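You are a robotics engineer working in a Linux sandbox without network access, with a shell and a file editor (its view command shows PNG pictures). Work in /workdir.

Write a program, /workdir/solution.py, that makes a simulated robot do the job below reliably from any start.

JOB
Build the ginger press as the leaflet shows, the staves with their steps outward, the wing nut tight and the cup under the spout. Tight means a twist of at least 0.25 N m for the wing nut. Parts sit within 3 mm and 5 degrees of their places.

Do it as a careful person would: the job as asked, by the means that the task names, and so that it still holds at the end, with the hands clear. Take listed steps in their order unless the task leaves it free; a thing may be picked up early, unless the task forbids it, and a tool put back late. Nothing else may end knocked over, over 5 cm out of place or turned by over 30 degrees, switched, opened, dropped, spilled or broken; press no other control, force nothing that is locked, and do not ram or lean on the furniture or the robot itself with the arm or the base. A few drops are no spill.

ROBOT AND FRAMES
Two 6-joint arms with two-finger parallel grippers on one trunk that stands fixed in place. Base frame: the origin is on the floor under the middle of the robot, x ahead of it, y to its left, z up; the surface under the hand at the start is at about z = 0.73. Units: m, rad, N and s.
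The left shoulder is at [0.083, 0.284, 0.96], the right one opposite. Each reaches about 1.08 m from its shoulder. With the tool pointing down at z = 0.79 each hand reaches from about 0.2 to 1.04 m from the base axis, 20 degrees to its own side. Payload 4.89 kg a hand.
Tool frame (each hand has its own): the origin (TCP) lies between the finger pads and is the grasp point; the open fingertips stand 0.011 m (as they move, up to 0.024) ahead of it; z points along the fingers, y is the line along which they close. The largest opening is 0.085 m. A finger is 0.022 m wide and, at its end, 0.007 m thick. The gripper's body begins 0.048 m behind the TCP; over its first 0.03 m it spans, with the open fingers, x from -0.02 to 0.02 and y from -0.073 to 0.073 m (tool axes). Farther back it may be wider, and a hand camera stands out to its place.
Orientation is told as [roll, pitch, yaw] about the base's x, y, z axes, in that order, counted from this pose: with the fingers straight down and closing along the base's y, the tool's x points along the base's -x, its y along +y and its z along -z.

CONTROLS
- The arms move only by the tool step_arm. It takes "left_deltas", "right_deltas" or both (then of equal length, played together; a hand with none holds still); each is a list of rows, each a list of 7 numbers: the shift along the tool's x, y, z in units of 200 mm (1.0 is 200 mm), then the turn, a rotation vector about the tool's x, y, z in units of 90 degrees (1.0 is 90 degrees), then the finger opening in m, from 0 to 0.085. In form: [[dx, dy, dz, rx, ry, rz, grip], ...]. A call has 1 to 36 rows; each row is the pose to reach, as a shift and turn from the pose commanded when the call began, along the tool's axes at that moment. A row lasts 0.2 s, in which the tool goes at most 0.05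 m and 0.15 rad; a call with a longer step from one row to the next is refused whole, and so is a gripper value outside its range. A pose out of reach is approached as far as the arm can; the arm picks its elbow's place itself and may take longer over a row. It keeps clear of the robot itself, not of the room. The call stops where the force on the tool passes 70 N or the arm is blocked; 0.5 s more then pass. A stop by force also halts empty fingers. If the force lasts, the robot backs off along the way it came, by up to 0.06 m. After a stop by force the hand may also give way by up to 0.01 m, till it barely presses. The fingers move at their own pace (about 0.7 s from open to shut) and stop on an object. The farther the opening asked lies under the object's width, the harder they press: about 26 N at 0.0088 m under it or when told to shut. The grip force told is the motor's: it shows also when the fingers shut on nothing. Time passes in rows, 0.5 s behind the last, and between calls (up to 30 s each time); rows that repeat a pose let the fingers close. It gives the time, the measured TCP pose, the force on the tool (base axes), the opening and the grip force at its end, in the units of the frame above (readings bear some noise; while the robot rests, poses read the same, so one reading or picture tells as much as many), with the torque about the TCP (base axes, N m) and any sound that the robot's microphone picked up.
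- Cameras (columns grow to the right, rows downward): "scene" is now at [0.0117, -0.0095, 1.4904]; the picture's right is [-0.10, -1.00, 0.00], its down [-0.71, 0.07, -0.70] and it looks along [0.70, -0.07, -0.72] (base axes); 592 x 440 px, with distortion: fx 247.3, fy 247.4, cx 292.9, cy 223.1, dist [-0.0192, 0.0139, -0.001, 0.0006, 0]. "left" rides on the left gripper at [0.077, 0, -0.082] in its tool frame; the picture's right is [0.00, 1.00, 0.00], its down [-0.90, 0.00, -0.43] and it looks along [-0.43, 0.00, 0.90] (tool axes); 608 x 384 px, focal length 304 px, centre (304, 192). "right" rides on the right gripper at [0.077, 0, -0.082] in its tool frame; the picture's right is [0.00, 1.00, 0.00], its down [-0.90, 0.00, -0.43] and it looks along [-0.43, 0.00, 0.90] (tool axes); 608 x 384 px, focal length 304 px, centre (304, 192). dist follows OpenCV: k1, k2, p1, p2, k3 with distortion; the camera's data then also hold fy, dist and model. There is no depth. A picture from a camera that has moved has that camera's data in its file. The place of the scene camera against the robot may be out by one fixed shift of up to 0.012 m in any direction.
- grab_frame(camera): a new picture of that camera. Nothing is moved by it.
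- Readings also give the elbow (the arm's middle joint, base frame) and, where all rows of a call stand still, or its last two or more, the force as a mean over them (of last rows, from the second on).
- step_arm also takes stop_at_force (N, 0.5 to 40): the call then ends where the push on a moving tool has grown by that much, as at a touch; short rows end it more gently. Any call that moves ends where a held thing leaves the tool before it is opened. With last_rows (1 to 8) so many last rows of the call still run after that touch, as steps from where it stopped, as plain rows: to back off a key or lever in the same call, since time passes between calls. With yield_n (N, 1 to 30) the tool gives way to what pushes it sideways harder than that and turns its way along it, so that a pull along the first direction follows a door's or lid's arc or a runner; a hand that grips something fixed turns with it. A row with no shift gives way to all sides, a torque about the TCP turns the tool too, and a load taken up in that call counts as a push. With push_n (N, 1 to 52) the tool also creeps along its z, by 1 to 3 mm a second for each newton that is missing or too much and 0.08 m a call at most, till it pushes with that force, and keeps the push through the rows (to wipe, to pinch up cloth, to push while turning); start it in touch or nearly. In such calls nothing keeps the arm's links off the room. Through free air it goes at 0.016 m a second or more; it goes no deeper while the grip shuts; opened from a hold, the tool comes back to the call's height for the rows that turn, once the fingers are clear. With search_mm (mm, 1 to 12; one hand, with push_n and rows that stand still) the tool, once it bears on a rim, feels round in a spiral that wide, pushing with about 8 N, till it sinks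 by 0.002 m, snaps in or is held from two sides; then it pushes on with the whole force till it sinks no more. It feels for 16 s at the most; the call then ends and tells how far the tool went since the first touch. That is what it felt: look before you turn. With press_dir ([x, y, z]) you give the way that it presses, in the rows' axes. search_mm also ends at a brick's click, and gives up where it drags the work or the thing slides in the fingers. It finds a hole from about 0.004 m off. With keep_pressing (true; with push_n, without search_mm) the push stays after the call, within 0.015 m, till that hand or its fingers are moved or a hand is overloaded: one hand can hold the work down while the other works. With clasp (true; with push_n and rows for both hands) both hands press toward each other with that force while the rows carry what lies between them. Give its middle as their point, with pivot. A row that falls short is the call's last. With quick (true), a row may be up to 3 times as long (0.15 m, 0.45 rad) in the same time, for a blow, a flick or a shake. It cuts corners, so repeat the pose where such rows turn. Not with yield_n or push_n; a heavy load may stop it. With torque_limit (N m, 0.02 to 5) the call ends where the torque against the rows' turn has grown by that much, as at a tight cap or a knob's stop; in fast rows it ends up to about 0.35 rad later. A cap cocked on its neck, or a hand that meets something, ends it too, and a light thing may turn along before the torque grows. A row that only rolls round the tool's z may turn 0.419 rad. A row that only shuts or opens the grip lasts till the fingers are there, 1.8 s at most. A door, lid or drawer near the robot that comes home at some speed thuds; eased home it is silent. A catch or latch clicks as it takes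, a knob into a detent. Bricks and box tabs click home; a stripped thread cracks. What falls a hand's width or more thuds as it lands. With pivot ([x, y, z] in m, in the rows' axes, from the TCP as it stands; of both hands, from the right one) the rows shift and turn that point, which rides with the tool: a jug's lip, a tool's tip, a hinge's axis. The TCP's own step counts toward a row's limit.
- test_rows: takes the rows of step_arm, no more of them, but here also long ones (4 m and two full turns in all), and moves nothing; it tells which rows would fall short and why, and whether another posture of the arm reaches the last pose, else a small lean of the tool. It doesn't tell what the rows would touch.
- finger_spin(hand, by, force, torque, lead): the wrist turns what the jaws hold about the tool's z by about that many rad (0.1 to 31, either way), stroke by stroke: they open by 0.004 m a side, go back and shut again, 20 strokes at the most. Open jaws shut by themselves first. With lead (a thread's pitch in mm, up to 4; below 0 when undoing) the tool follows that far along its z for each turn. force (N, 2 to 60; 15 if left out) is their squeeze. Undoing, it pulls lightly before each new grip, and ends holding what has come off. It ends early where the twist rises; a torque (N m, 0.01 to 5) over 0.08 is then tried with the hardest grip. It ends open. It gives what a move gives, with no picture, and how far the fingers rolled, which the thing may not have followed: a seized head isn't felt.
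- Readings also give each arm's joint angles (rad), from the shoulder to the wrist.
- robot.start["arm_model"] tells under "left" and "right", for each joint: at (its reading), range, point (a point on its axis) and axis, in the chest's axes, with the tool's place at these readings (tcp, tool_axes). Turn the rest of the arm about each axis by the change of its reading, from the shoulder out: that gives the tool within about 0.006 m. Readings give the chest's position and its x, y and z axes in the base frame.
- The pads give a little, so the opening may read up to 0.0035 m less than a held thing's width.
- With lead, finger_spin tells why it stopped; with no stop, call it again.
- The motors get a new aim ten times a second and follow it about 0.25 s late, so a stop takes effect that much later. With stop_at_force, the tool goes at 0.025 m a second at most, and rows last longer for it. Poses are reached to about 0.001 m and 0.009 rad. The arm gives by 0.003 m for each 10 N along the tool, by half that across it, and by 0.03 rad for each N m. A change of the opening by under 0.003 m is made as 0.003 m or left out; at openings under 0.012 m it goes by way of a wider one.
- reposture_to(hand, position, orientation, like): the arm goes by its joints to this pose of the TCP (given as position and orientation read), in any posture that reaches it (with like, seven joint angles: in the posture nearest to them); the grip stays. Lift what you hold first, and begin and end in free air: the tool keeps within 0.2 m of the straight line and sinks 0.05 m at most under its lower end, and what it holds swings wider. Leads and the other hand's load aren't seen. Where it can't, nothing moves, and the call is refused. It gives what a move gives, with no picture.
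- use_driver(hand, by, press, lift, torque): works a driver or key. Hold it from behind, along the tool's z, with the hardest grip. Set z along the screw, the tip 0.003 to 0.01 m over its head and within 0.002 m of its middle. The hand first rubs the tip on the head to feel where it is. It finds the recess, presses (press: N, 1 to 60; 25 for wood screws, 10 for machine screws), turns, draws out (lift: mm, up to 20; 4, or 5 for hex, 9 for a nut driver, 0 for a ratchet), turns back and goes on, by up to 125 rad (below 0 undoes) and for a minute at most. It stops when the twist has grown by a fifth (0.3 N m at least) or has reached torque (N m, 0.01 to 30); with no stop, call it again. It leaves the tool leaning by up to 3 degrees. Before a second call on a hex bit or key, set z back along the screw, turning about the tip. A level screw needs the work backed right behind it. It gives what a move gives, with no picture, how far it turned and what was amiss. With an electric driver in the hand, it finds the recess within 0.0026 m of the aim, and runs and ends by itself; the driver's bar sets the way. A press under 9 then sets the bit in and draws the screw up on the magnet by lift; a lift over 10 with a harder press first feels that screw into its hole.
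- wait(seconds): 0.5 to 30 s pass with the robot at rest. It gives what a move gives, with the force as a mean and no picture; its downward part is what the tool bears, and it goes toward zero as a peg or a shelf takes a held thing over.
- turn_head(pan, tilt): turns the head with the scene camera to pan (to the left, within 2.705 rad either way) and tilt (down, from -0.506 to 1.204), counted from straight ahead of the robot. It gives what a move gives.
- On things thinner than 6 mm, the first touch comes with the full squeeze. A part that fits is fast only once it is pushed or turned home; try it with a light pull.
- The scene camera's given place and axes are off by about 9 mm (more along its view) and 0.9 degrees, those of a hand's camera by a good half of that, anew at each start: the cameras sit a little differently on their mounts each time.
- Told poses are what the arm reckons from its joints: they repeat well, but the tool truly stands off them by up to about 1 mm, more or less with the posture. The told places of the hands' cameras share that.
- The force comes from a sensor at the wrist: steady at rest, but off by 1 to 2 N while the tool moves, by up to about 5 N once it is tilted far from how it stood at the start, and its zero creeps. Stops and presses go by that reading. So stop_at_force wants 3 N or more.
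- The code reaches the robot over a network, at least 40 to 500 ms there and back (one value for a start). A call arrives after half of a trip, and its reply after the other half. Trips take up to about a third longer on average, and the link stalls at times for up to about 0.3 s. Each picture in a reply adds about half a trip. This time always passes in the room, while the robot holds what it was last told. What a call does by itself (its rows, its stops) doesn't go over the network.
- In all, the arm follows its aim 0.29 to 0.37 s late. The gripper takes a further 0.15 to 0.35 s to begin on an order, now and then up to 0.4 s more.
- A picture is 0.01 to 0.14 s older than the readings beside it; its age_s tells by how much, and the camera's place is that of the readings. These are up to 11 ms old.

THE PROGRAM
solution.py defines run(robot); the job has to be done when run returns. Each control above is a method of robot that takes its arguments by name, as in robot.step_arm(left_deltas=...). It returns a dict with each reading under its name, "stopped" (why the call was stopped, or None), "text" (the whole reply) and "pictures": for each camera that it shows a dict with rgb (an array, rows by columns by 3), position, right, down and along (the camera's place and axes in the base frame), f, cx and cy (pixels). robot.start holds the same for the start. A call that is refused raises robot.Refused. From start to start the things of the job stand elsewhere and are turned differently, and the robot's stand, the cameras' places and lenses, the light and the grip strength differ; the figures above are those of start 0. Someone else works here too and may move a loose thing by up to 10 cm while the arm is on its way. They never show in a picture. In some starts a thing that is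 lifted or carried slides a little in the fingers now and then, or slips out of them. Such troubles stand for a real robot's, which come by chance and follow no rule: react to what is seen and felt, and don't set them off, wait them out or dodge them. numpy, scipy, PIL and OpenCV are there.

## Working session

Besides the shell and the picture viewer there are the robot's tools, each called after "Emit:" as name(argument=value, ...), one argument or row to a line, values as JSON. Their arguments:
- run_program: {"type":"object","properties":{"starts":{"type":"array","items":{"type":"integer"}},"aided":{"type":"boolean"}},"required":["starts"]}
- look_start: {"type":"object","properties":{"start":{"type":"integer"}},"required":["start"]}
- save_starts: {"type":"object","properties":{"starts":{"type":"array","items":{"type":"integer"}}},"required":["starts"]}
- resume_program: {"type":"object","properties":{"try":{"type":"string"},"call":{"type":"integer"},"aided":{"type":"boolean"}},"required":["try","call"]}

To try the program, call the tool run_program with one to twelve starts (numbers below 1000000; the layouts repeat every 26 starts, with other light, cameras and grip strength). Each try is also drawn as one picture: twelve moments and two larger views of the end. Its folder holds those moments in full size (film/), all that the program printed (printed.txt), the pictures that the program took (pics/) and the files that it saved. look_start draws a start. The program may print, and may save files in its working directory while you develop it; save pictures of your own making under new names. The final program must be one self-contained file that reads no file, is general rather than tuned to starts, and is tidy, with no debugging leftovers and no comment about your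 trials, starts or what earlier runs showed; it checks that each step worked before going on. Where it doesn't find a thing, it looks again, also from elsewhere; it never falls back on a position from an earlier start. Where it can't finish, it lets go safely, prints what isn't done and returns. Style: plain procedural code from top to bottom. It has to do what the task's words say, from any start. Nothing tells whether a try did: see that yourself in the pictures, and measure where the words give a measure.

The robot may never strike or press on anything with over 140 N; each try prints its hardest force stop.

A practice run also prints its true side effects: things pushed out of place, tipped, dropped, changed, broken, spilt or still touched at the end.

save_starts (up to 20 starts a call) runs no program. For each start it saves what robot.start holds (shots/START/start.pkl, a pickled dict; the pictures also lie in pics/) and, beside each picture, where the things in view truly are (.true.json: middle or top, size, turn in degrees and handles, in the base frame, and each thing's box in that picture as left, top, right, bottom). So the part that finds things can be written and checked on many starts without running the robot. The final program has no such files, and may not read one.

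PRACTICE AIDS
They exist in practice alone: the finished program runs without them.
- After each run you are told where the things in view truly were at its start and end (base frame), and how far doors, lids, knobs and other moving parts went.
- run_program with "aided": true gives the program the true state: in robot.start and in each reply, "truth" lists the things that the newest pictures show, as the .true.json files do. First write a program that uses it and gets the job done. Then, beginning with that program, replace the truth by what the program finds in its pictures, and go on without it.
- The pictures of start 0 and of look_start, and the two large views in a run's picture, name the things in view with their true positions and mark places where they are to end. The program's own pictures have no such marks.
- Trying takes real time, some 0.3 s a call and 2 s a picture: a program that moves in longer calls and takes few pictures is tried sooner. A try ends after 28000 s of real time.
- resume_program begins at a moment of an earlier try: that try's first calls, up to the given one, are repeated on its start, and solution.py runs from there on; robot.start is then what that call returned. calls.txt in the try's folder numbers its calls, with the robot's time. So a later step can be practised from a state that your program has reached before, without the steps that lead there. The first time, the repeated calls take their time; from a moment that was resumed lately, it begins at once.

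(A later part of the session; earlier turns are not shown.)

Emit:
run_program(
  starts=[0],
  aided=true,
)

```text
start 0: the program ran to its end; ended at 66 s after 55 calls; force stops 0; side effects: none; picture: runs/004_start0/film.png
truly, at the start (base frame, m): stave middle [0.644, 0.311, 0.774], turned -6.0 degrees; stave middle [0.64, 0.27, 0.774], turned -6.0 degrees; stave middle [0.635, 0.228, 0.774], turned -6.0 degrees; stave middle [0.63, 0.186, 0.774], turned -6.0 degrees; stave middle [0.625, 0.144, 0.774], turned -6.0 degrees; stave middle [0.699, 0.305, 0.774], turned -6.0 degrees; stave middle [0.694, 0.263, 0.774], turned -6.0 degrees; stave middle [0.69, 0.222, 0.774], turned -6.0 degrees; stave middle [0.685, 0.18, 0.774], turned -6.0 degrees; stave middle [0.68, 0.138, 0.774], turned -6.0 degrees; wide hoop middle [0.825, 0.285, 0.737], turned 8.0 degrees; narrow hoop middle [0.978, 0.487, 0.737], turned 113.0 degrees; puck of grated ginger middle [0.636, -0.03, 0.74], turned 22.0 degrees; puck of grated ginger middle [0.907, -0.352, 0.74], turned 172.0 degrees; pressing plate middle [0.874, -0.195, 0.744], turned 38.0 degrees; pressing block middle [0.986, -0.136, 0.738], turned 57.0 degrees
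truly, at the end (base frame, m): stave middle [0.644, 0.311, 0.774], turned -6.0 degrees; stave middle [0.64, 0.27, 0.774], turned -6.0 degrees; stave middle [0.635, 0.228, 0.774], turned -6.0 degrees; stave middle [0.63, 0.186, 0.774], turned -6.0 degrees; stave middle [0.625, 0.144, 0.774], turned -6.0 degrees; stave middle [0.699, 0.305, 0.774], turned -6.0 degrees; stave middle [0.694, 0.263, 0.774], turned -6.0 degrees; stave middle [0.69, 0.222, 0.774], turned -6.0 degrees; stave middle [0.685, 0.18, 0.774], turned -6.0 degrees; stave middle [0.68, 0.138, 0.774], turned -6.0 degrees; wide hoop middle [0.825, 0.285, 0.737], turned 8.0 degrees; narrow hoop middle [0.978, 0.487, 0.737], turned 113.0 degrees; puck of grated ginger middle [0.636, -0.03, 0.74], turned 22.0 degrees; puck of grated ginger middle [0.907, -0.352, 0.74], turned 172.0 degrees; pressing plate middle [0.874, -0.195, 0.744], turned 38.0 degrees; pressing block middle [0.986, -0.136, 0.738], turned 57.0 degrees
0.0851
left_gripper_force: 0.1
left_joint angles: [0.213, 1.346, 0.0, 0.019, 1.627, 1.627, 0.206]
left_elbow: [0.4631, 0.3261, 1.055]
left hand out of reach, approached as far as the arm can: row 1 (row 1: joint 3 at its end (1 is at the shoulder); short by 0.011 m and 0.0 rad)
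right_position: [0.6567, -0.261, 1.0715]
right_orientation: [0.0, 0.0, 0.0]
right_ft_force: [0.7, -0.2, -0.7]
right_torque: [0.01, 0.11, 0.0]
right_grip_width: 0.0851
right_gripper_force: 0.1
right_joint angles: [0.042, 0.272, 0.0, 1.44, 1.714, 1.571, 0.042]
right_elbow: [0.1737, -0.4078, 1.369]
left joints allow a turn about the tool's z of: [3.142, -2.793]
chest position: [0.0002, -0.0002, 0.9601]
chest axes: [[1.0, 0.0, -0.0001], [0.0, 1.0, 0.0001], [0.0001, -0.0001, 1.0]]
head pan, tilt: [-0.098, 0.798]
left goto [0.8  0.2  1.05] err [-0.7  0.3  0.7] [-0.002 -0.003 -0.   ] None []
left goto [0.7972 0.048  0.9536] err [ 0.1  0.2 -0.7] [0.002 0.    0.   ] None []
left goto [0.7  0.22 1.  ] err [0.6 0.7 0.5] [-0.002 -0.002 -0.   ] None []
left goto [0.6551 0.22   0.8794] err [-0.6  0.2 -0.2] [0. 0. 0.] None []
left goto [0.66   0.2249 0.8794] err [-0.2 -0.   0.2] [ 0.003   0.002  -0.0002] None []
left goto [0.66   0.2777 0.8817] err [ 0.2  0.2 -0.1] [ 0.0013 -0.0018 -0.0004] None []
left goto [0.8157 0.285  0.8384] err [-0.1 -0.8 -0.1] [ 0.001  0.002 -0.   ] None []
left goto [0.9774 0.487  0.8204] err [ 0.   0.1 -1.4] [0.001 0.    0.   ] None []
left goto [0.6 0.4 1.1] err [-0.1  0.7  0.8] [-0.005  0.     0.   ] None []
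right goto [ 0.6574 -0.319   0.8304] err [-0.1  0.   0.3] [ 0.    -0.002  0.   ] None []
right goto [ 0.6804 -0.146   0.8204] err [-0.8  0.8 -0.4] [-0.001  0.     0.   ] None []
right goto [ 0.6354 -0.03    0.8204] err [ 0.1 -0.8  0.3] [-0.001 -0.002 -0.   ] None []
right goto [ 0.8734 -0.195   0.8204] err [ 0.6 -0.6 -0.9] [ 0.002  0.005 -0.   ] None []
right goto [ 0.9854 -0.136   0.8204] err [-42.7 -21.8  -0.5] [ 0.002 -0.002  0.   ] None []
right goto [ 0.85 -0.15  1.  ] err [ 0.1  0.  -0.4] [ 0.002 -0.004  0.   ] None []
right goto [ 0.828  -0.0351  0.9526] err [ 0.  -0.3 -0.1] [-0.005  -0.      0.0022] None []
right goto [ 0.828  -0.1067  0.9146] err [-0.5 -0.2 -0.1] [-0.0006  0.0017 -0.0028] None []
right goto [0.6848 0.     0.9026] err [0.1 0.2 1.4] [ 0.0061 -0.0019  0.0001] None []
right goto [0.9  0.   1.05] err [-41.6  -0.4 -30.1] [-0.0022 -0.133  -0.0031] None []
right goto [0.9246 0.     0.9555] err [-66.3  -0.3  63.9] [-0.0036 -0.3928 -0.0028] None []
```

```bash
cd /workdir; ls runs/004_start0 runs/004_start0/pics | head -80; head -60 runs/004_start0/printed.txt | cut -c1-220; cat runs/004_start0/calls.txt | head
```

```text
runs/004_start0:
calls.txt
film
film.png
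log.pkl
pics
printed.txt
solution.py

runs/004_start0/pics:
000_left.json
000_left.png
000_right.json
000_right.png
000_scene.json
000_scene.png
002_left.json
002_left.png
005_left.json
005_left.png
007_left.json
007_left.png
009_left.json
009_left.png
012_left.json
012_left.png
014_left.json
014_left.png
016_left.json
016_left.png
019_left.json
019_left.png
021_left.json
021_left.png
023_left.json
023_left.png
027_left.json
027_left.png
031_left.json
031_left.png
033_left.json
033_left.png
036_left.json
036_left.png
038_left.json
038_left.png
041_left.json
041_left.png
045_right.json
045_right.png
047_right.json
047_right.png
049_right.json
049_right.png
052_right.json
052_right.png
054_right.json
054_right.png
058_right.json
058_right.png
060_right.json
060_right.png
063_right.json
063_right.png
066_right.json
066_right.png
left goto [0.8928 0.12   1.0192] err [0.2 1.1 0.9] [-0.0016  0.0039  0.0029] None []
left goto [1.0347 0.24   1.0304] err [ 0.1 -2.3  0.5] [-0.     -0.0031 -0.004 ] None []
left goto [1.0347 0.12   1.0304] err [-2.1 10.1 -0.7] [-0.     -0.0031 -0.005 ] None []
left goto [1.0347 0.     1.0304] err [ -3.  125.8  -1.2] [-0.     -0.0051 -0.004 ] None []
left goto [1.0097 0.24   0.9404] err [ 0.3  0.6 -0.5] [-0.0008 -0.0071  0.0044] None []
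left goto [1.0097 0.12   0.9404] err [-0.1 -0.8 -0.5] [0.0016 0.0039 0.0051] None []
left goto [1.0097 0.     0.9404] err [-2.5 20.8  0.5] [-0.0016 -0.0031 -0.0061] None []
left goto [0.9716 0.24   0.9283] err [ 0.1  0.4 -0.9] [-0.0039  0.0038 -0.001 ] None []
left goto [0.9716 0.12   0.9283] err [-0.2  0.  -0.1] [ 0.0019 -0.0022  0.0005] None []
left goto [0.9716 0.     0.9283] err [ -1.6 100.2  -0.8] [ 0.     -0.0052  0.002 ] None []
dict_keys(['stopped', 'text', 'taken', 'truth', 'pictures']) taken
clock: 19.9
left_position: [0.97, 0.1002, 0.9275]
left_orientation: [0.0, -0.267, 0.002]
left_ft_force: [0.6, 0.5, -0.6]
left_torque: [-0.07, 0.07, -0.01]
left_grip_width: 0.0851
left_gripper_force: 0.1
left_joint angles: [0.213, 1.346, 0.0, 0.019, 1.627, 1.627, 0.206]
left_elbow: [0.4631, 0.3261, 1.055]
left hand out of reach, approached as far as the arm can: row 1 (row 1: joint 3 at its end (1 is at the shoulder); short by 0.011 m and 0.0 rad)
right_position: [0.6567, -0.261, 1.0715]
right_orientation: [0.0, 0.0, 0.0]
right_ft_force: [0.7, -0.2, -0.7]
right_torque: [0.01, 0.11, 0.0]
right_grip_width: 0.0851
right_gripper_force: 0.1
right_joint angles: [0.042, 0.272, 0.0, 1.44, 1.714, 1.571, 0.042]
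right_elbow: [0.1737, -0.4078, 1.369]
left joints allow a turn about the tool's z of: [3.142, -2.793]
chest position: [0.0002, -0.0002, 0.9601]
chest axes: [[1.0, 0.0, -0.0001], [0.0, 1.0, 0.0001], [0.0001, -0.0001, 1.0]]
head pan, tilt: [-0.098, 0.798]
left goto [0.8  0.2  1.05] err [-0.7  0.3  0.7] [-0.002 -0.003 -0.   ] None []
left goto [0.7972 0.048  0.9536] err [ 0.1  0.2 -0.7] [0.002 0.    0.   ] None []
left goto [0.7  0.22 1.  ] err [0.6 0.7 0.5] [-0.002 -0.002 -0.   ] None []
left goto [0.6551 0.22   0.8794] err [-0.6  0.2 -0.2] [0. 0. 0.] None []
left goto [0.66   0.2249 0.8794] err [-0.2 -0.   0.2] [ 0.003   0.002  -0.0002] None []
left goto [0.66   0.2777 0.8817] err [ 0.2  0.2 -0.1] [ 0.0013 -0.0018 -0.0004] None []
left goto [0.8157 0.285  0.8384] err [-0.1 -0.8 -0.1] [ 0.001  0.002 -0.   ] None []
left goto [0.9774 0.487  0.8204] err [ 0.   0.1 -1.4] [0.001 0.    0.   ] None []
left goto [0.6 0.4 1.1] err [-0.1  0.7  0.8] [-0.005  0.     0.   ] None []
right goto [ 0.6574 -0.319   0.8304] err [-0.1  0.   0.3] [ 0.    -0.002  0.   ] None []
right goto [ 0.6804 -0.146   0.8204] err [-0.8  0.8 -0.4] [-0.001  0.     0.   ] None []
right goto [ 0.6354 -0.03    0.8204] err [ 0.1 -0.8  0.3] [-0.001 -0.002 -0.   ] None []
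right goto [ 0.8734 -0.195   0.8204] err [ 0.6 -0.6 -0.9] [ 0.002  0.005 -0.   ] None []
right goto [ 0.9854 -0.136   0.8204] err [-42.7 -21.8  -0.5] [ 0.002 -0.002  0.   ] None []
right goto [ 0.85 -0.15  1.  ] err [ 0.1  0.  -0.4] [ 0.002 -0.004  0.   ] None []
right goto [ 0.828  -0.0351  0.9526] err [ 0.  -0.3 -0.1] [-0.005  -0.      0.0022] None []
right goto [ 0.828  -0.1067  0.9146] err [-0.5 -0.2 -0.1] [-0.0006  0.0017 -0.0028] None []
right goto [0.6848 0.     0.9026] err [0.1 0.2 1.4] [ 0.0061 -0.0019  0.0001] None []
right goto [0.9  0.   1.05] err [-41.6  -0.4 -30.1] [-0.0022 -0.133  -0.0031] None []
right goto [0.9246 0.     0.9555] err [-66.3  -0.3  63.9] [-0.0036 -0.3928 -0.0028] None []
1 3.9 s step_arm
2 3.9 s grab_frame
3 6.6 s step_arm
4 6.7 s grab_frame
5 8.3 s step_arm
6 8.3 s grab_frame
7 10.2 s step_arm
8 10.3 s grab_frame
9 11.9 s step_arm
10 12.0 s grab_frame
```

```bash
cd /workdir; cat > dev/show.py <<'E'
import sys,pickle,cv2,numpy as np
# show.py log.pkl out.png cols scale rot idx...
L=pickle.load(open(sys.argv[1],'rb')); out=sys.argv[2]; cols=int(sys.argv[3]); sc=float(sys.argv[4]); rot=int(sys.argv[5])
idx=[int(a) for a in sys.argv[6:]] or range(len(L))
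ims=[]
for i in idx:
    im=L[i]['pic']['rgb'][:,:,::-1]
    if im.shape[0]!=384: im=cv2.resize(im,(608,384))
    if rot: im=im[::-1,::-1]
    im=cv2.resize(im,None,fx=sc,fy=sc,interpolation=cv2.INTER_CUBIC if sc>1 else cv2.INTER_AREA)
    cv2.putText(im,f"{i} {L[i]['tag']}",(5,20),0,0.6,(0,255,255),2); ims.append(im)
while len(ims)%cols: ims.append(ims[0]*0)
cv2.imwrite(out,np.vstack([np.hstack(ims[i:i+cols]) for i in range(0,len(ims),cols)]))
E
python3 dev/show.py runs/004_start0/log.pkl view/a.png 2 1.6 1 0 1 2 4 5 6; python3 dev/show.py runs/004_start0/log.pkl view/b.png 2 1.6 1 7 8 9 10
```

```text
(no output)
```

View /workdir/view/a.png

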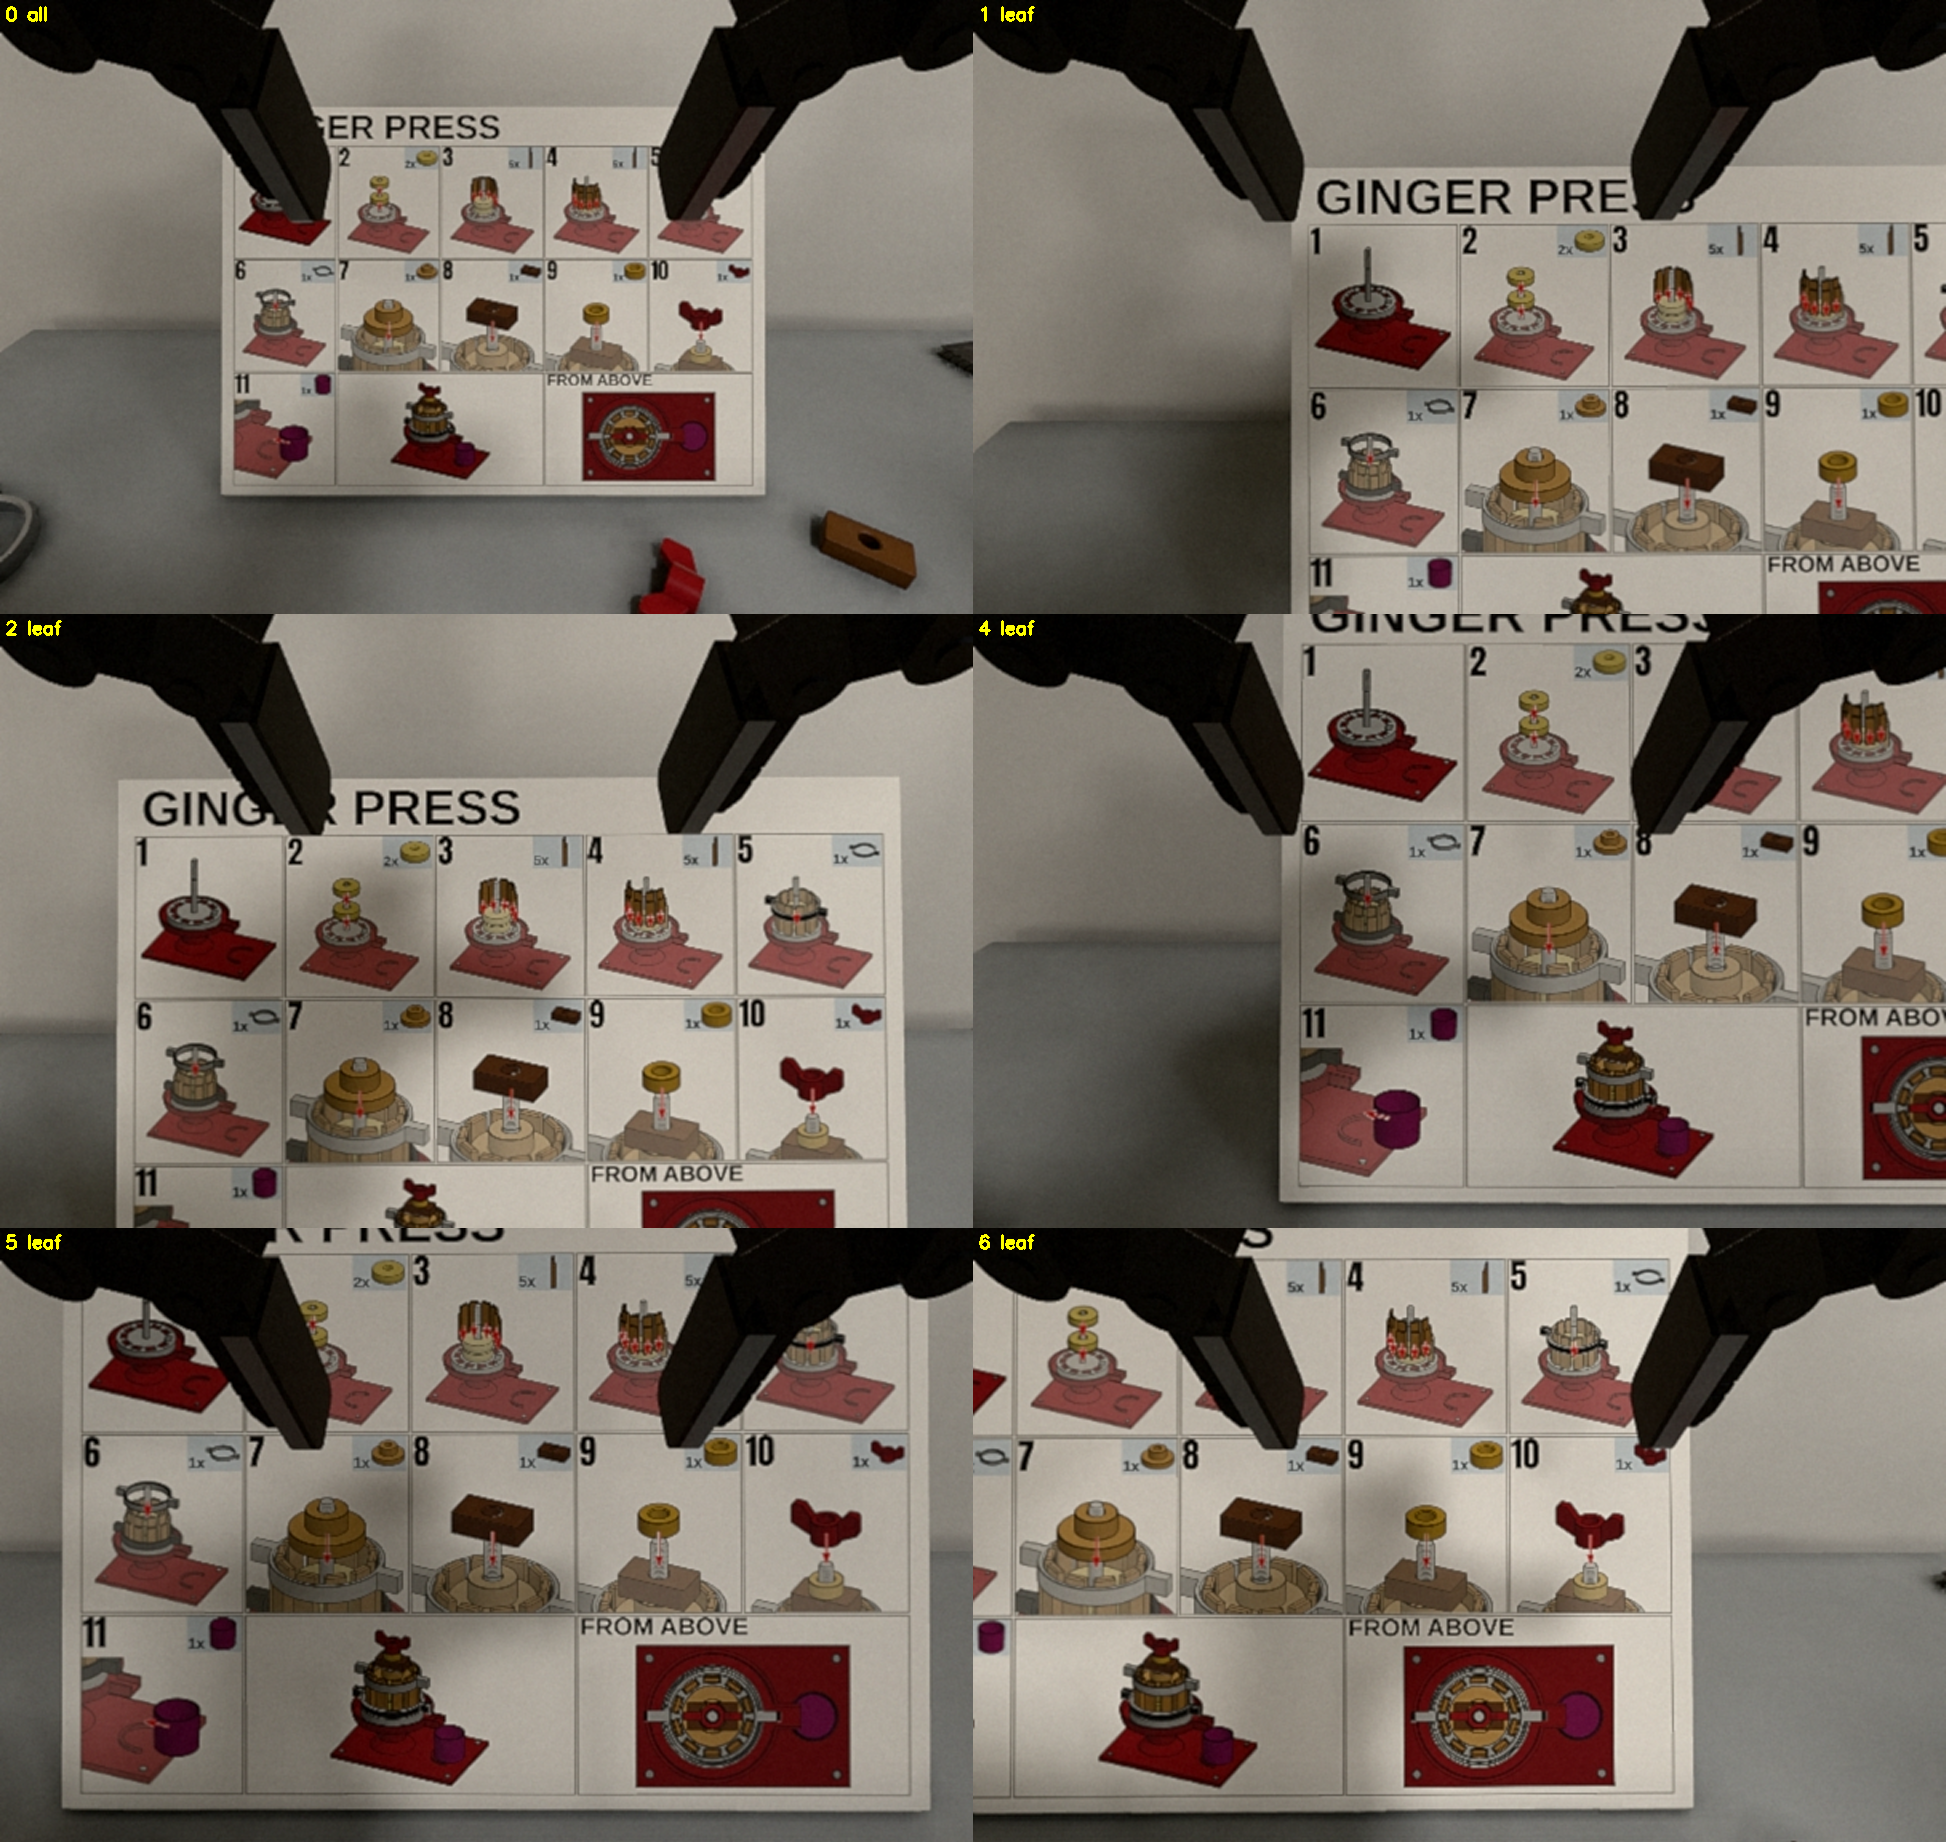

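```bash
cd /workdir; python3 dev/show.py runs/004_start0/log.pkl view/a.png 2 1.5 1 10 11 12 13 21 22; python3 dev/show.py runs/004_start0/log.pkl view/b.png 3 1.0 1 14 15 16 17 18 19 20 23 24
```

```text
(no output)
```

View /workdir/view/a.png

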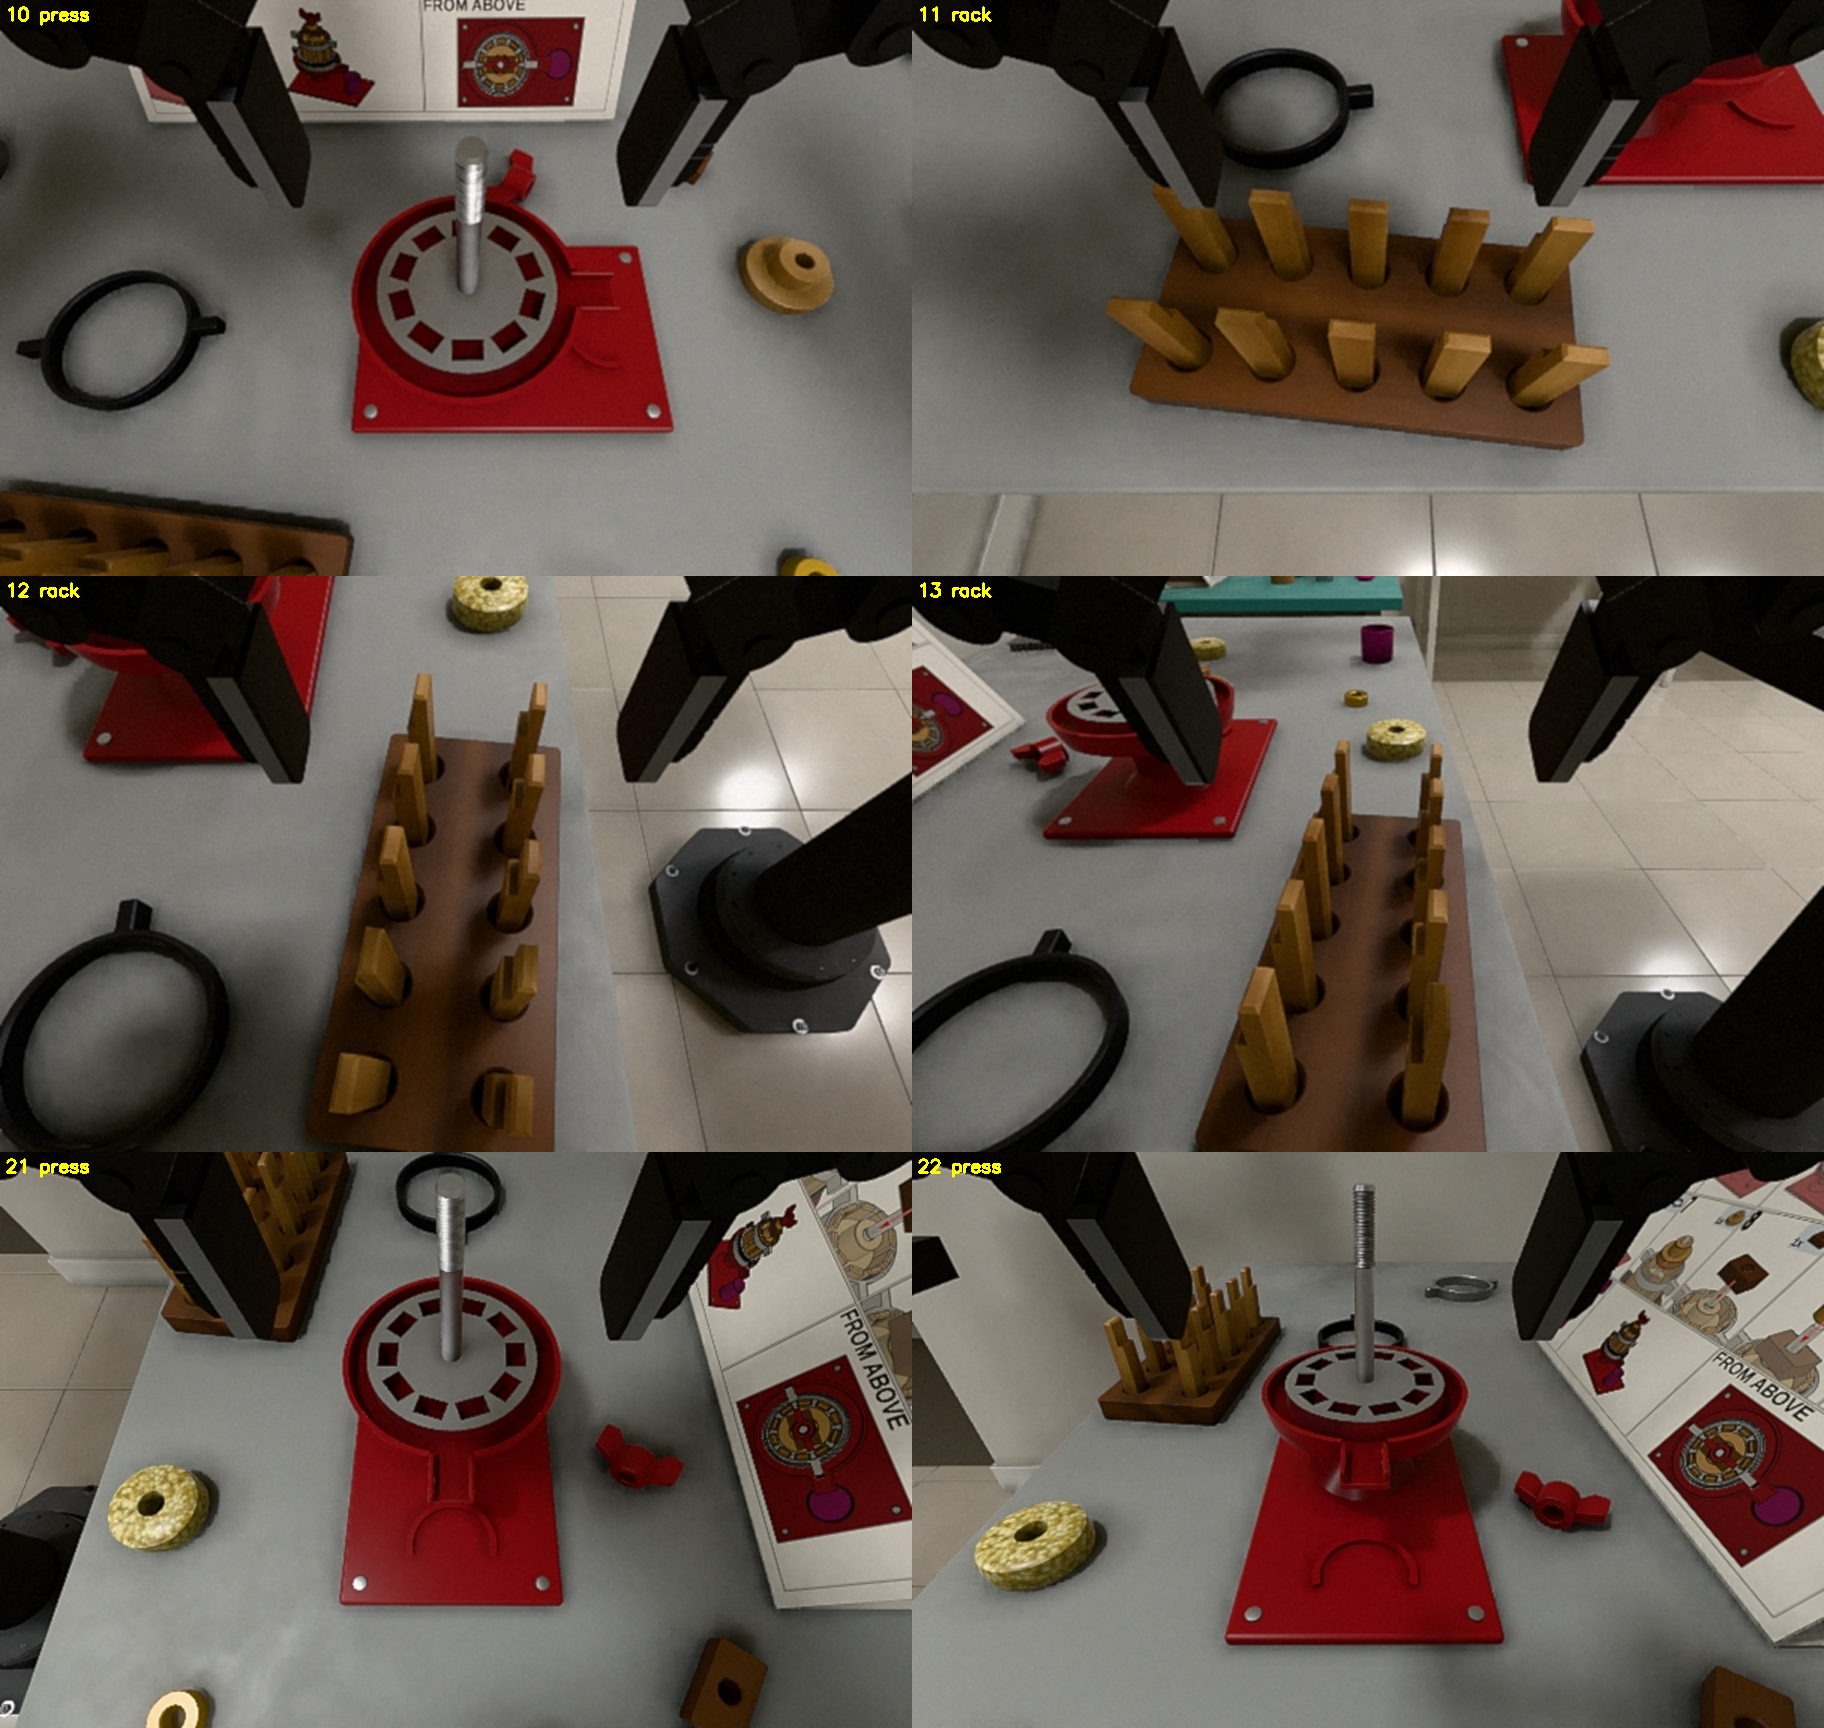

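View /workdir/view/b.png

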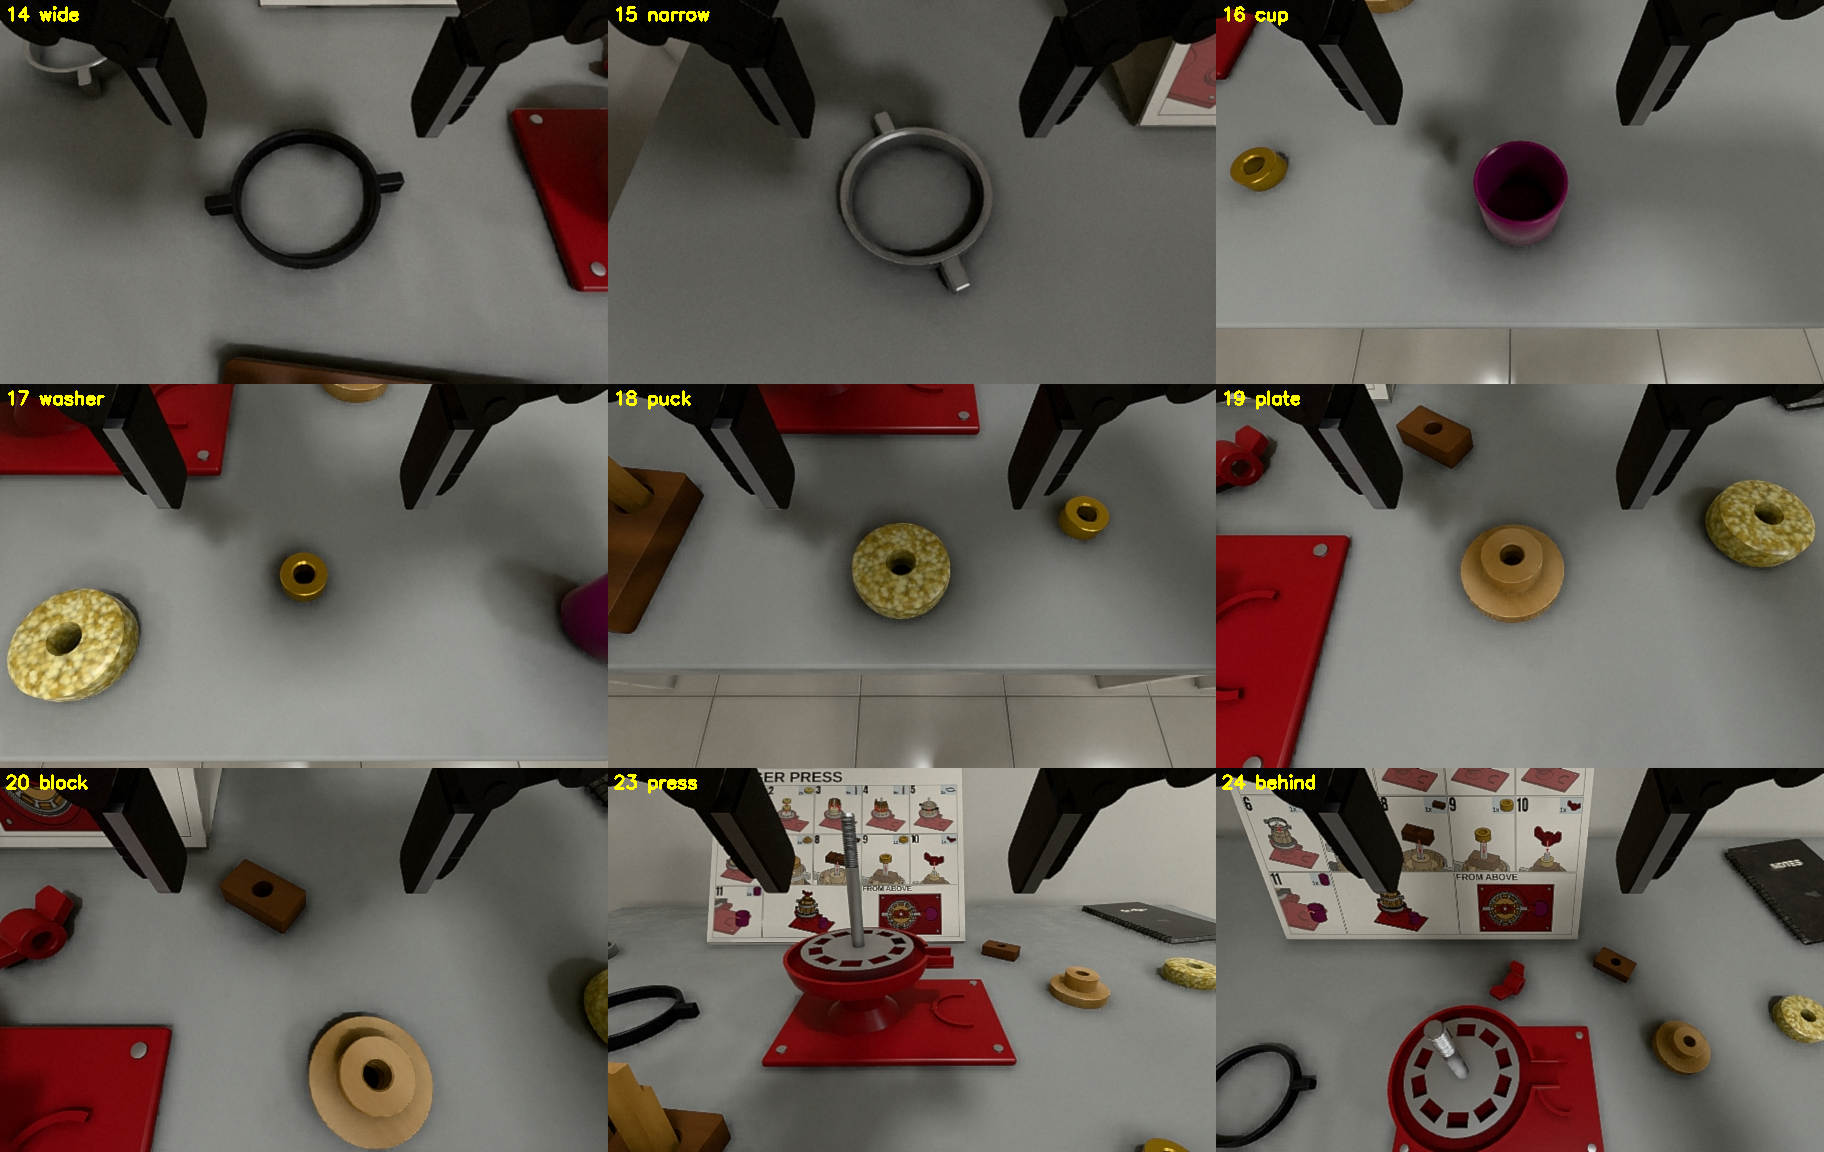

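```bash
cd /workdir; cat > dev/s1.py <<'E'
import pickle,json,cv2,numpy as np
def ray(p,u,v): return p['right']*(u-p['cx'])/p['f']+p['down']*(v-p['cy'])/p.get('fy',p['f'])+p['along']
def hit(p,u,v,z):
    r=ray(p,u,v); return p['position']+r*(z-p['position'][2])/r[2]
for s in range(26):
    d=pickle.load(open(f'shots/{s}/start.pkl','rb')); P=d['pictures']; p=P['scene']
    im=p['rgb'].astype(float); m=((im[...,0]>1.9*im[...,1])&(im[...,0]>1.9*im[...,2])&(im[...,0]>40)&(im[...,2]>0.7*im[...,1])).astype(np.uint8)
    n,lab,st,ce=cv2.connectedComponentsWithStats(m); k=1+np.argmax(st[1:,4])
    hull=np.zeros_like(m); cv2.fillConvexPoly(hull,cv2.convexHull(np.argwhere(lab==k)[:,::-1].astype(np.int32)),1)
    g=cv2.morphologyEx((hull&(1-m)).astype(np.uint8),cv2.MORPH_CLOSE,np.ones((3,3)))
    g=cv2.morphologyEx(g,cv2.MORPH_OPEN,np.ones((7,7)))
    n,lab,st,ce=cv2.connectedComponentsWithStats(g); k=1+np.argmax(st[1:,4])
    c=hit(p,*ce[k],0.80)
    T=json.load(open(f'shots/{s}/pics/000_scene.true.json'))['things']
    S=[t for t in T if t['name']=='stave']; rc=np.mean([t['centre'] for t in S],0)
    dl=lambda c:np.hypot(c[0]-.06,c[1]-.42); dr=lambda c:np.hypot(c[0]-.06,c[1]+.42)
    print(s,'press',c[:2].round(3),'L %.3f R %.3f'%(dl(c),dr(c)),'rack',rc[:2].round(2),set(t['yaw'] for t in S),'Rmax %.2f'%max(dr(t['centre']) for t in S),' '.join('%s %.2f/%.2f'%(t['name'][:2]+t['name'].split()[-1][:2],dl(t['centre']),dr(t['centre'])) for t in T if t['name']!='stave'))
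for s in range(0,26,3):
    d=pickle.load(open(f'shots/{s}/start.pkl','rb')); P=d['pictures']
    print(s,[(c,P[c]['rgb'].shape,P[c]['f'],P[c]['cx'],P[c]['cy'],P[c].get('dist')) for c in ('left','right')],d['chest position'])
E
python3 dev/s1.py
```

```text
0 press [0.862 0.057] L 0.881 R 0.934 rack [0.66 0.22] {-6.0} Rmax 0.97 wiho 0.78/1.04 naho 0.92/1.29 pugi 0.73/0.70 pugi 1.15/0.85 prpl 1.02/0.84 prbl 1.08/0.97
1 press [ 0.858 -0.059] L 0.931 R 0.876 rack [0.77 0.15] {-14.0} Rmax 0.99 wiho 1.14/0.95 naho 0.96/1.21 pugi 0.88/0.68 pugi 1.29/0.87 prpl 1.11/0.67 prbl 1.07/0.76Traceback (most recent call last):
  File "/workdir/dev/s1.py", line 12, in <module>
    n,lab,st,ce=cv2.connectedComponentsWithStats(g); k=1+np.argmax(st[1:,4])
                                                         ~~~~~~~~~^^^^^^^^^^
    return _wrapfunc(a, 'argmax', axis=axis, out=out, **kwds)
    return bound(*args, **kwds)
ValueError: attempt to get argmax of an empty sequence
```

```bash
cd /workdir; python3 - <<'E'
s=open('dev/s1.py').read()
a=s.index("    hull=np"); b=s.index("    T=json")
s=s[:a]+"""    pts=np.argwhere(lab==k); W=np.array([hit(p,u,v,0.737) for v,u in pts])
    x0=np.percentile(W[:,0],0.5); near=W[W[:,0]<x0+0.04]; y1=np.percentile(near[:,1],99); y0=np.percentile(near[:,1],1)
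    c=np.array([x0+0.075,y1-0.075,0])
"""+s[b:]
open('dev/s1.py','w').write(s)
E
python3 dev/s1.py
```

```text
0 press [0.856 0.053] L 0.877 R 0.926 rack [0.66 0.22] {-6.0} Rmax 0.97 wiho 0.78/1.04 naho 0.92/1.29 pugi 0.73/0.70 pugi 1.15/0.85 prpl 1.02/0.84 prbl 1.08/0.97
1 press [ 0.884 -0.064] L 0.956 R 0.898 rack [0.77 0.15] {-14.0} Rmax 0.99 wiho 1.14/0.95 naho 0.96/1.21 pugi 0.88/0.68 pugi 1.29/0.87 prpl 1.11/0.67 prbl 1.07/0.76
2 press [ 0.933 -0.39 ] L 1.191 R 0.874 rack [0.73 0.23] {6.0} Rmax 1.01 wiho 0.88/0.98 naho 0.88/1.11 pugi 1.24/0.99 pugi 1.02/0.70 prpl 1.07/0.66 prbl 1.21/0.84
3 press [ 0.86  -0.012] L 0.909 R 0.898 rack [0.77 0.28] {14.0} Rmax 1.07 wiho 0.78/0.79 naho 0.91/1.21 pugi 1.19/0.87 pugi 1.06/0.89 prpl 1.06/1.03 prbl 1.16/0.75
4 press [ 0.825 -0.068] L 0.908 R 0.842 rack [0.76 0.26] {-10.0} Rmax 1.06 wiho 0.91/1.01 naho 1.01/1.24 pugi 1.12/0.95 pugi 1.00/0.76 prpl 0.77/0.70 prbl 1.00/0.67
5 press [ 0.808 -0.133] L 0.930 R 0.801 rack [0.71 0.16] {13.0} Rmax 0.93 wiho 0.94/1.00 naho 0.85/1.18 pugi 0.90/0.66 pugi 1.06/0.80 prpl 1.14/0.92 prbl 0.86/0.57
6 press [ 0.876 -0.067] L 0.950 R 0.889 rack [0.7  0.14] {-2.0} Rmax 0.93 wiho 0.90/1.03 naho 0.91/1.18 pugi 1.16/0.96 pugi 0.79/0.76 prpl 1.14/0.82 prbl 0.98/0.75
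7 press [0.807 0.083] L 0.820 R 0.901 rack [0.7  0.35] {0.0} Rmax 1.09 wiho 0.83/1.08 naho 0.87/1.24 pugi 0.92/0.76 pugi 1.03/0.83 prpl 0.97/0.87 prbl 0.88/0.62
8 press [-22.779  -2.208] L 22.990 R 22.909 rack [0.77 0.38] {10.0} Rmax 1.14 wiho 0.88/1.10 naho 0.93/1.30 pugi 0.98/0.84 pugi 1.11/0.94 prpl 1.14/0.79 prbl 0.72/0.77
9 press [ 0.775 -0.16 ] L 0.920 R 0.761 rack [0.68 0.23] {12.0} Rmax 0.97 wiho 0.93/1.06 naho 0.77/1.10 pugi 0.98/0.72 pugi 1.24/0.88 prpl 1.01/1.01 prbl 0.76/0.75
10 press [ 0.815 -0.008] L 0.868 R 0.860 rack [0.7  0.26] {-4.0} Rmax 1.02 wiho 0.73/0.79 naho 0.89/1.06 pugi 1.17/0.98 pugi 0.83/0.63 prpl 1.07/0.96 prbl 0.96/0.72
11 press [0.848 0.038] L 0.876 R 0.911 rack [0.69 0.32] {-3.0} Rmax 1.05 wiho 0.86/1.06 naho 0.81/1.18 pugi 0.89/0.71 pugi 0.97/0.69 prpl 1.03/0.92 prbl 1.11/0.76
12 press [ 0.838 -0.007] L 0.888 R 0.881 rack [0.71 0.26] {35.0} Rmax 0.99 wiho 0.90/1.03 naho 0.92/1.20 pugi 0.99/0.70 pugi 1.10/0.91 prpl 1.08/0.79 prbl 0.90/0.62
13 press [ 0.858 -0.034] L 0.918 R 0.887 rack [0.77 0.17] {-28.0} Rmax 1.01 wiho 0.95/1.07 naho 0.97/1.22 pugi 0.85/0.72 pugi 1.05/0.78 prpl 1.14/0.97 prbl 1.05/0.70
14 press [ 0.978 -0.42 ] L 1.245 R 0.918 rack [0.74 0.22] {-17.0} Rmax 1.02 wiho 0.93/1.05 naho 0.89/1.12 pugi 0.77/0.83 pugi 0.94/0.65 prpl 1.14/0.96 prbl 0.88/0.71
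15 press [ 0.821 -0.113] L 0.929 R 0.821 rack [0.67 0.11] {3.0} Rmax 0.88 wiho 0.94/0.98 naho 0.93/1.12 pugi 1.23/0.89 pugi 1.02/0.66 prpl 0.85/0.60 prbl 1.23/0.76
16 press [0.872 0.042] L 0.896 R 0.934 rack [0.81 0.26] {3.0} Rmax 1.09 wiho 0.92/1.15 naho 0.80/1.20 pugi 0.92/0.67 pugi 0.76/0.82 prpl 1.18/0.93 prbl 1.02/0.67
17 press [ 0.834 -0.016] L 0.889 R 0.873 rack [0.68 0.26] {9.0} Rmax 1.00 wiho 0.89/1.02 naho 0.84/1.15 pugi 1.08/0.85 pugi 1.16/0.84 prpl 1.05/0.94 prbl 0.85/0.68
18 press [0.812 0.081] L 0.825 R 0.903 rack [0.69 0.38] {-22.0} Rmax 1.11 wiho 0.86/1.08 naho 0.95/1.28 pugi 0.98/0.66 pugi 0.58/0.80 prpl 1.09/0.85 prbl 0.86/0.60
19 press [ 0.824 -0.007] L 0.875 R 0.869 rack [0.7  0.18] {-23.0} Rmax 0.96 wiho 0.88/1.05 naho 0.84/1.16 pugi 1.15/0.66 pugi 1.02/0.71 prpl 1.15/0.92 prbl 0.92/0.69
20 press [ 0.898 -0.02 ] L 0.946 R 0.928 rack [0.76 0.21] {-4.0} Rmax 1.03 wiho 1.03/1.13 naho 0.87/1.18 pugi 1.04/0.81 pugi 0.89/0.77 prpl 1.10/0.75 prbl 0.99/0.67
21 press [ 0.86  -0.405] L 1.149 R 0.800 rack [0.7  0.17] {6.0} Rmax 0.94 wiho 0.75/0.72 naho 0.88/1.13 pugi 1.20/0.72 pugi 0.98/0.64 prpl 0.89/0.67 prbl 1.03/0.58
22 press [ 0.849 -0.047] L 0.917 R 0.873 rack [0.73 0.2 ] {-11.0} Rmax 0.99 wiho 0.93/1.10 naho 0.86/1.16 pugi 1.16/0.68 pugi 0.85/0.63 prpl 0.86/0.76 prbl 1.09/0.69
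23 press [0.815 0.045] L 0.843 R 0.886 rack [0.71 0.23] {-11.0} Rmax 1.01 wiho 0.75/0.69 naho 0.97/1.24 pugi 1.05/0.90 pugi 1.03/0.96 prpl 0.85/0.65 prbl 0.97/0.66
24 press [ 0.875 -0.042] L 0.937 R 0.898 rack [0.73 0.18] {-8.0} Rmax 0.98 wiho 0.88/1.01 naho 0.77/1.11 pugi 0.84/0.78 pugi 1.08/0.99 prpl 0.91/0.68 prbl 1.19/0.83
25 press [ 0.91 -0.04] L 0.967 R 0.932 rack [0.75 0.16] {-32.0} Rmax 1.00 wiho 0.93/1.06 naho 0.76/1.10 pugi 0.81/0.76 pugi 1.11/0.88 prpl 1.12/1.00 prbl 1.03/0.69
0 [('left', (384, 608, 3), 304.3, 304.0, 192.0, None), ('right', (384, 608, 3), 304.3, 304.0, 192.0, None)] [0.0001, -0.0001, 0.9601]
3 [('left', (384, 608, 3), 304.3, 304.0, 192.0, None), ('right', (384, 608, 3), 304.3, 304.0, 192.0, None)] [0.0, 0.0001, 0.9599]
6 [('left', (384, 608, 3), 304.3, 304.0, 192.0, None), ('right', (384, 608, 3), 304.3, 304.0, 192.0, None)] [-0.0002, -0.0001, 0.9599]
9 [('left', (384, 608, 3), 304.3, 304.0, 192.0, None), ('right', (384, 608, 3), 304.3, 304.0, 192.0, None)] [0.0001, -0.0, 0.9598]
12 [('left', (384, 608, 3), 304.3, 304.0, 192.0, None), ('right', (384, 608, 3), 304.3, 304.0, 192.0, None)] [-0.0002, -0.0001, 0.96]
15 [('left', (384, 608, 3), 304.3, 304.0, 192.0, None), ('right', (384, 608, 3), 304.3, 304.0, 192.0, None)] [0.0001, 0.0001, 0.9601]
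18 [('left', (384, 608, 3), 304.3, 304.0, 192.0, None), ('right', (384, 608, 3), 304.3, 304.0, 192.0, None)] [-0.0002, 0.0001, 0.9598]
21 [('left', (384, 608, 3), 304.3, 304.0, 192.0, None), ('right', (384, 608, 3), 304.3, 304.0, 192.0, None)] [0.0, -0.0001, 0.9601]
24 [('left', (384, 608, 3), 304.3, 304.0, 192.0, None), ('right', (384, 608, 3), 304.3, 304.0, 192.0, None)] [-0.0, -0.0001, 0.9602]
```

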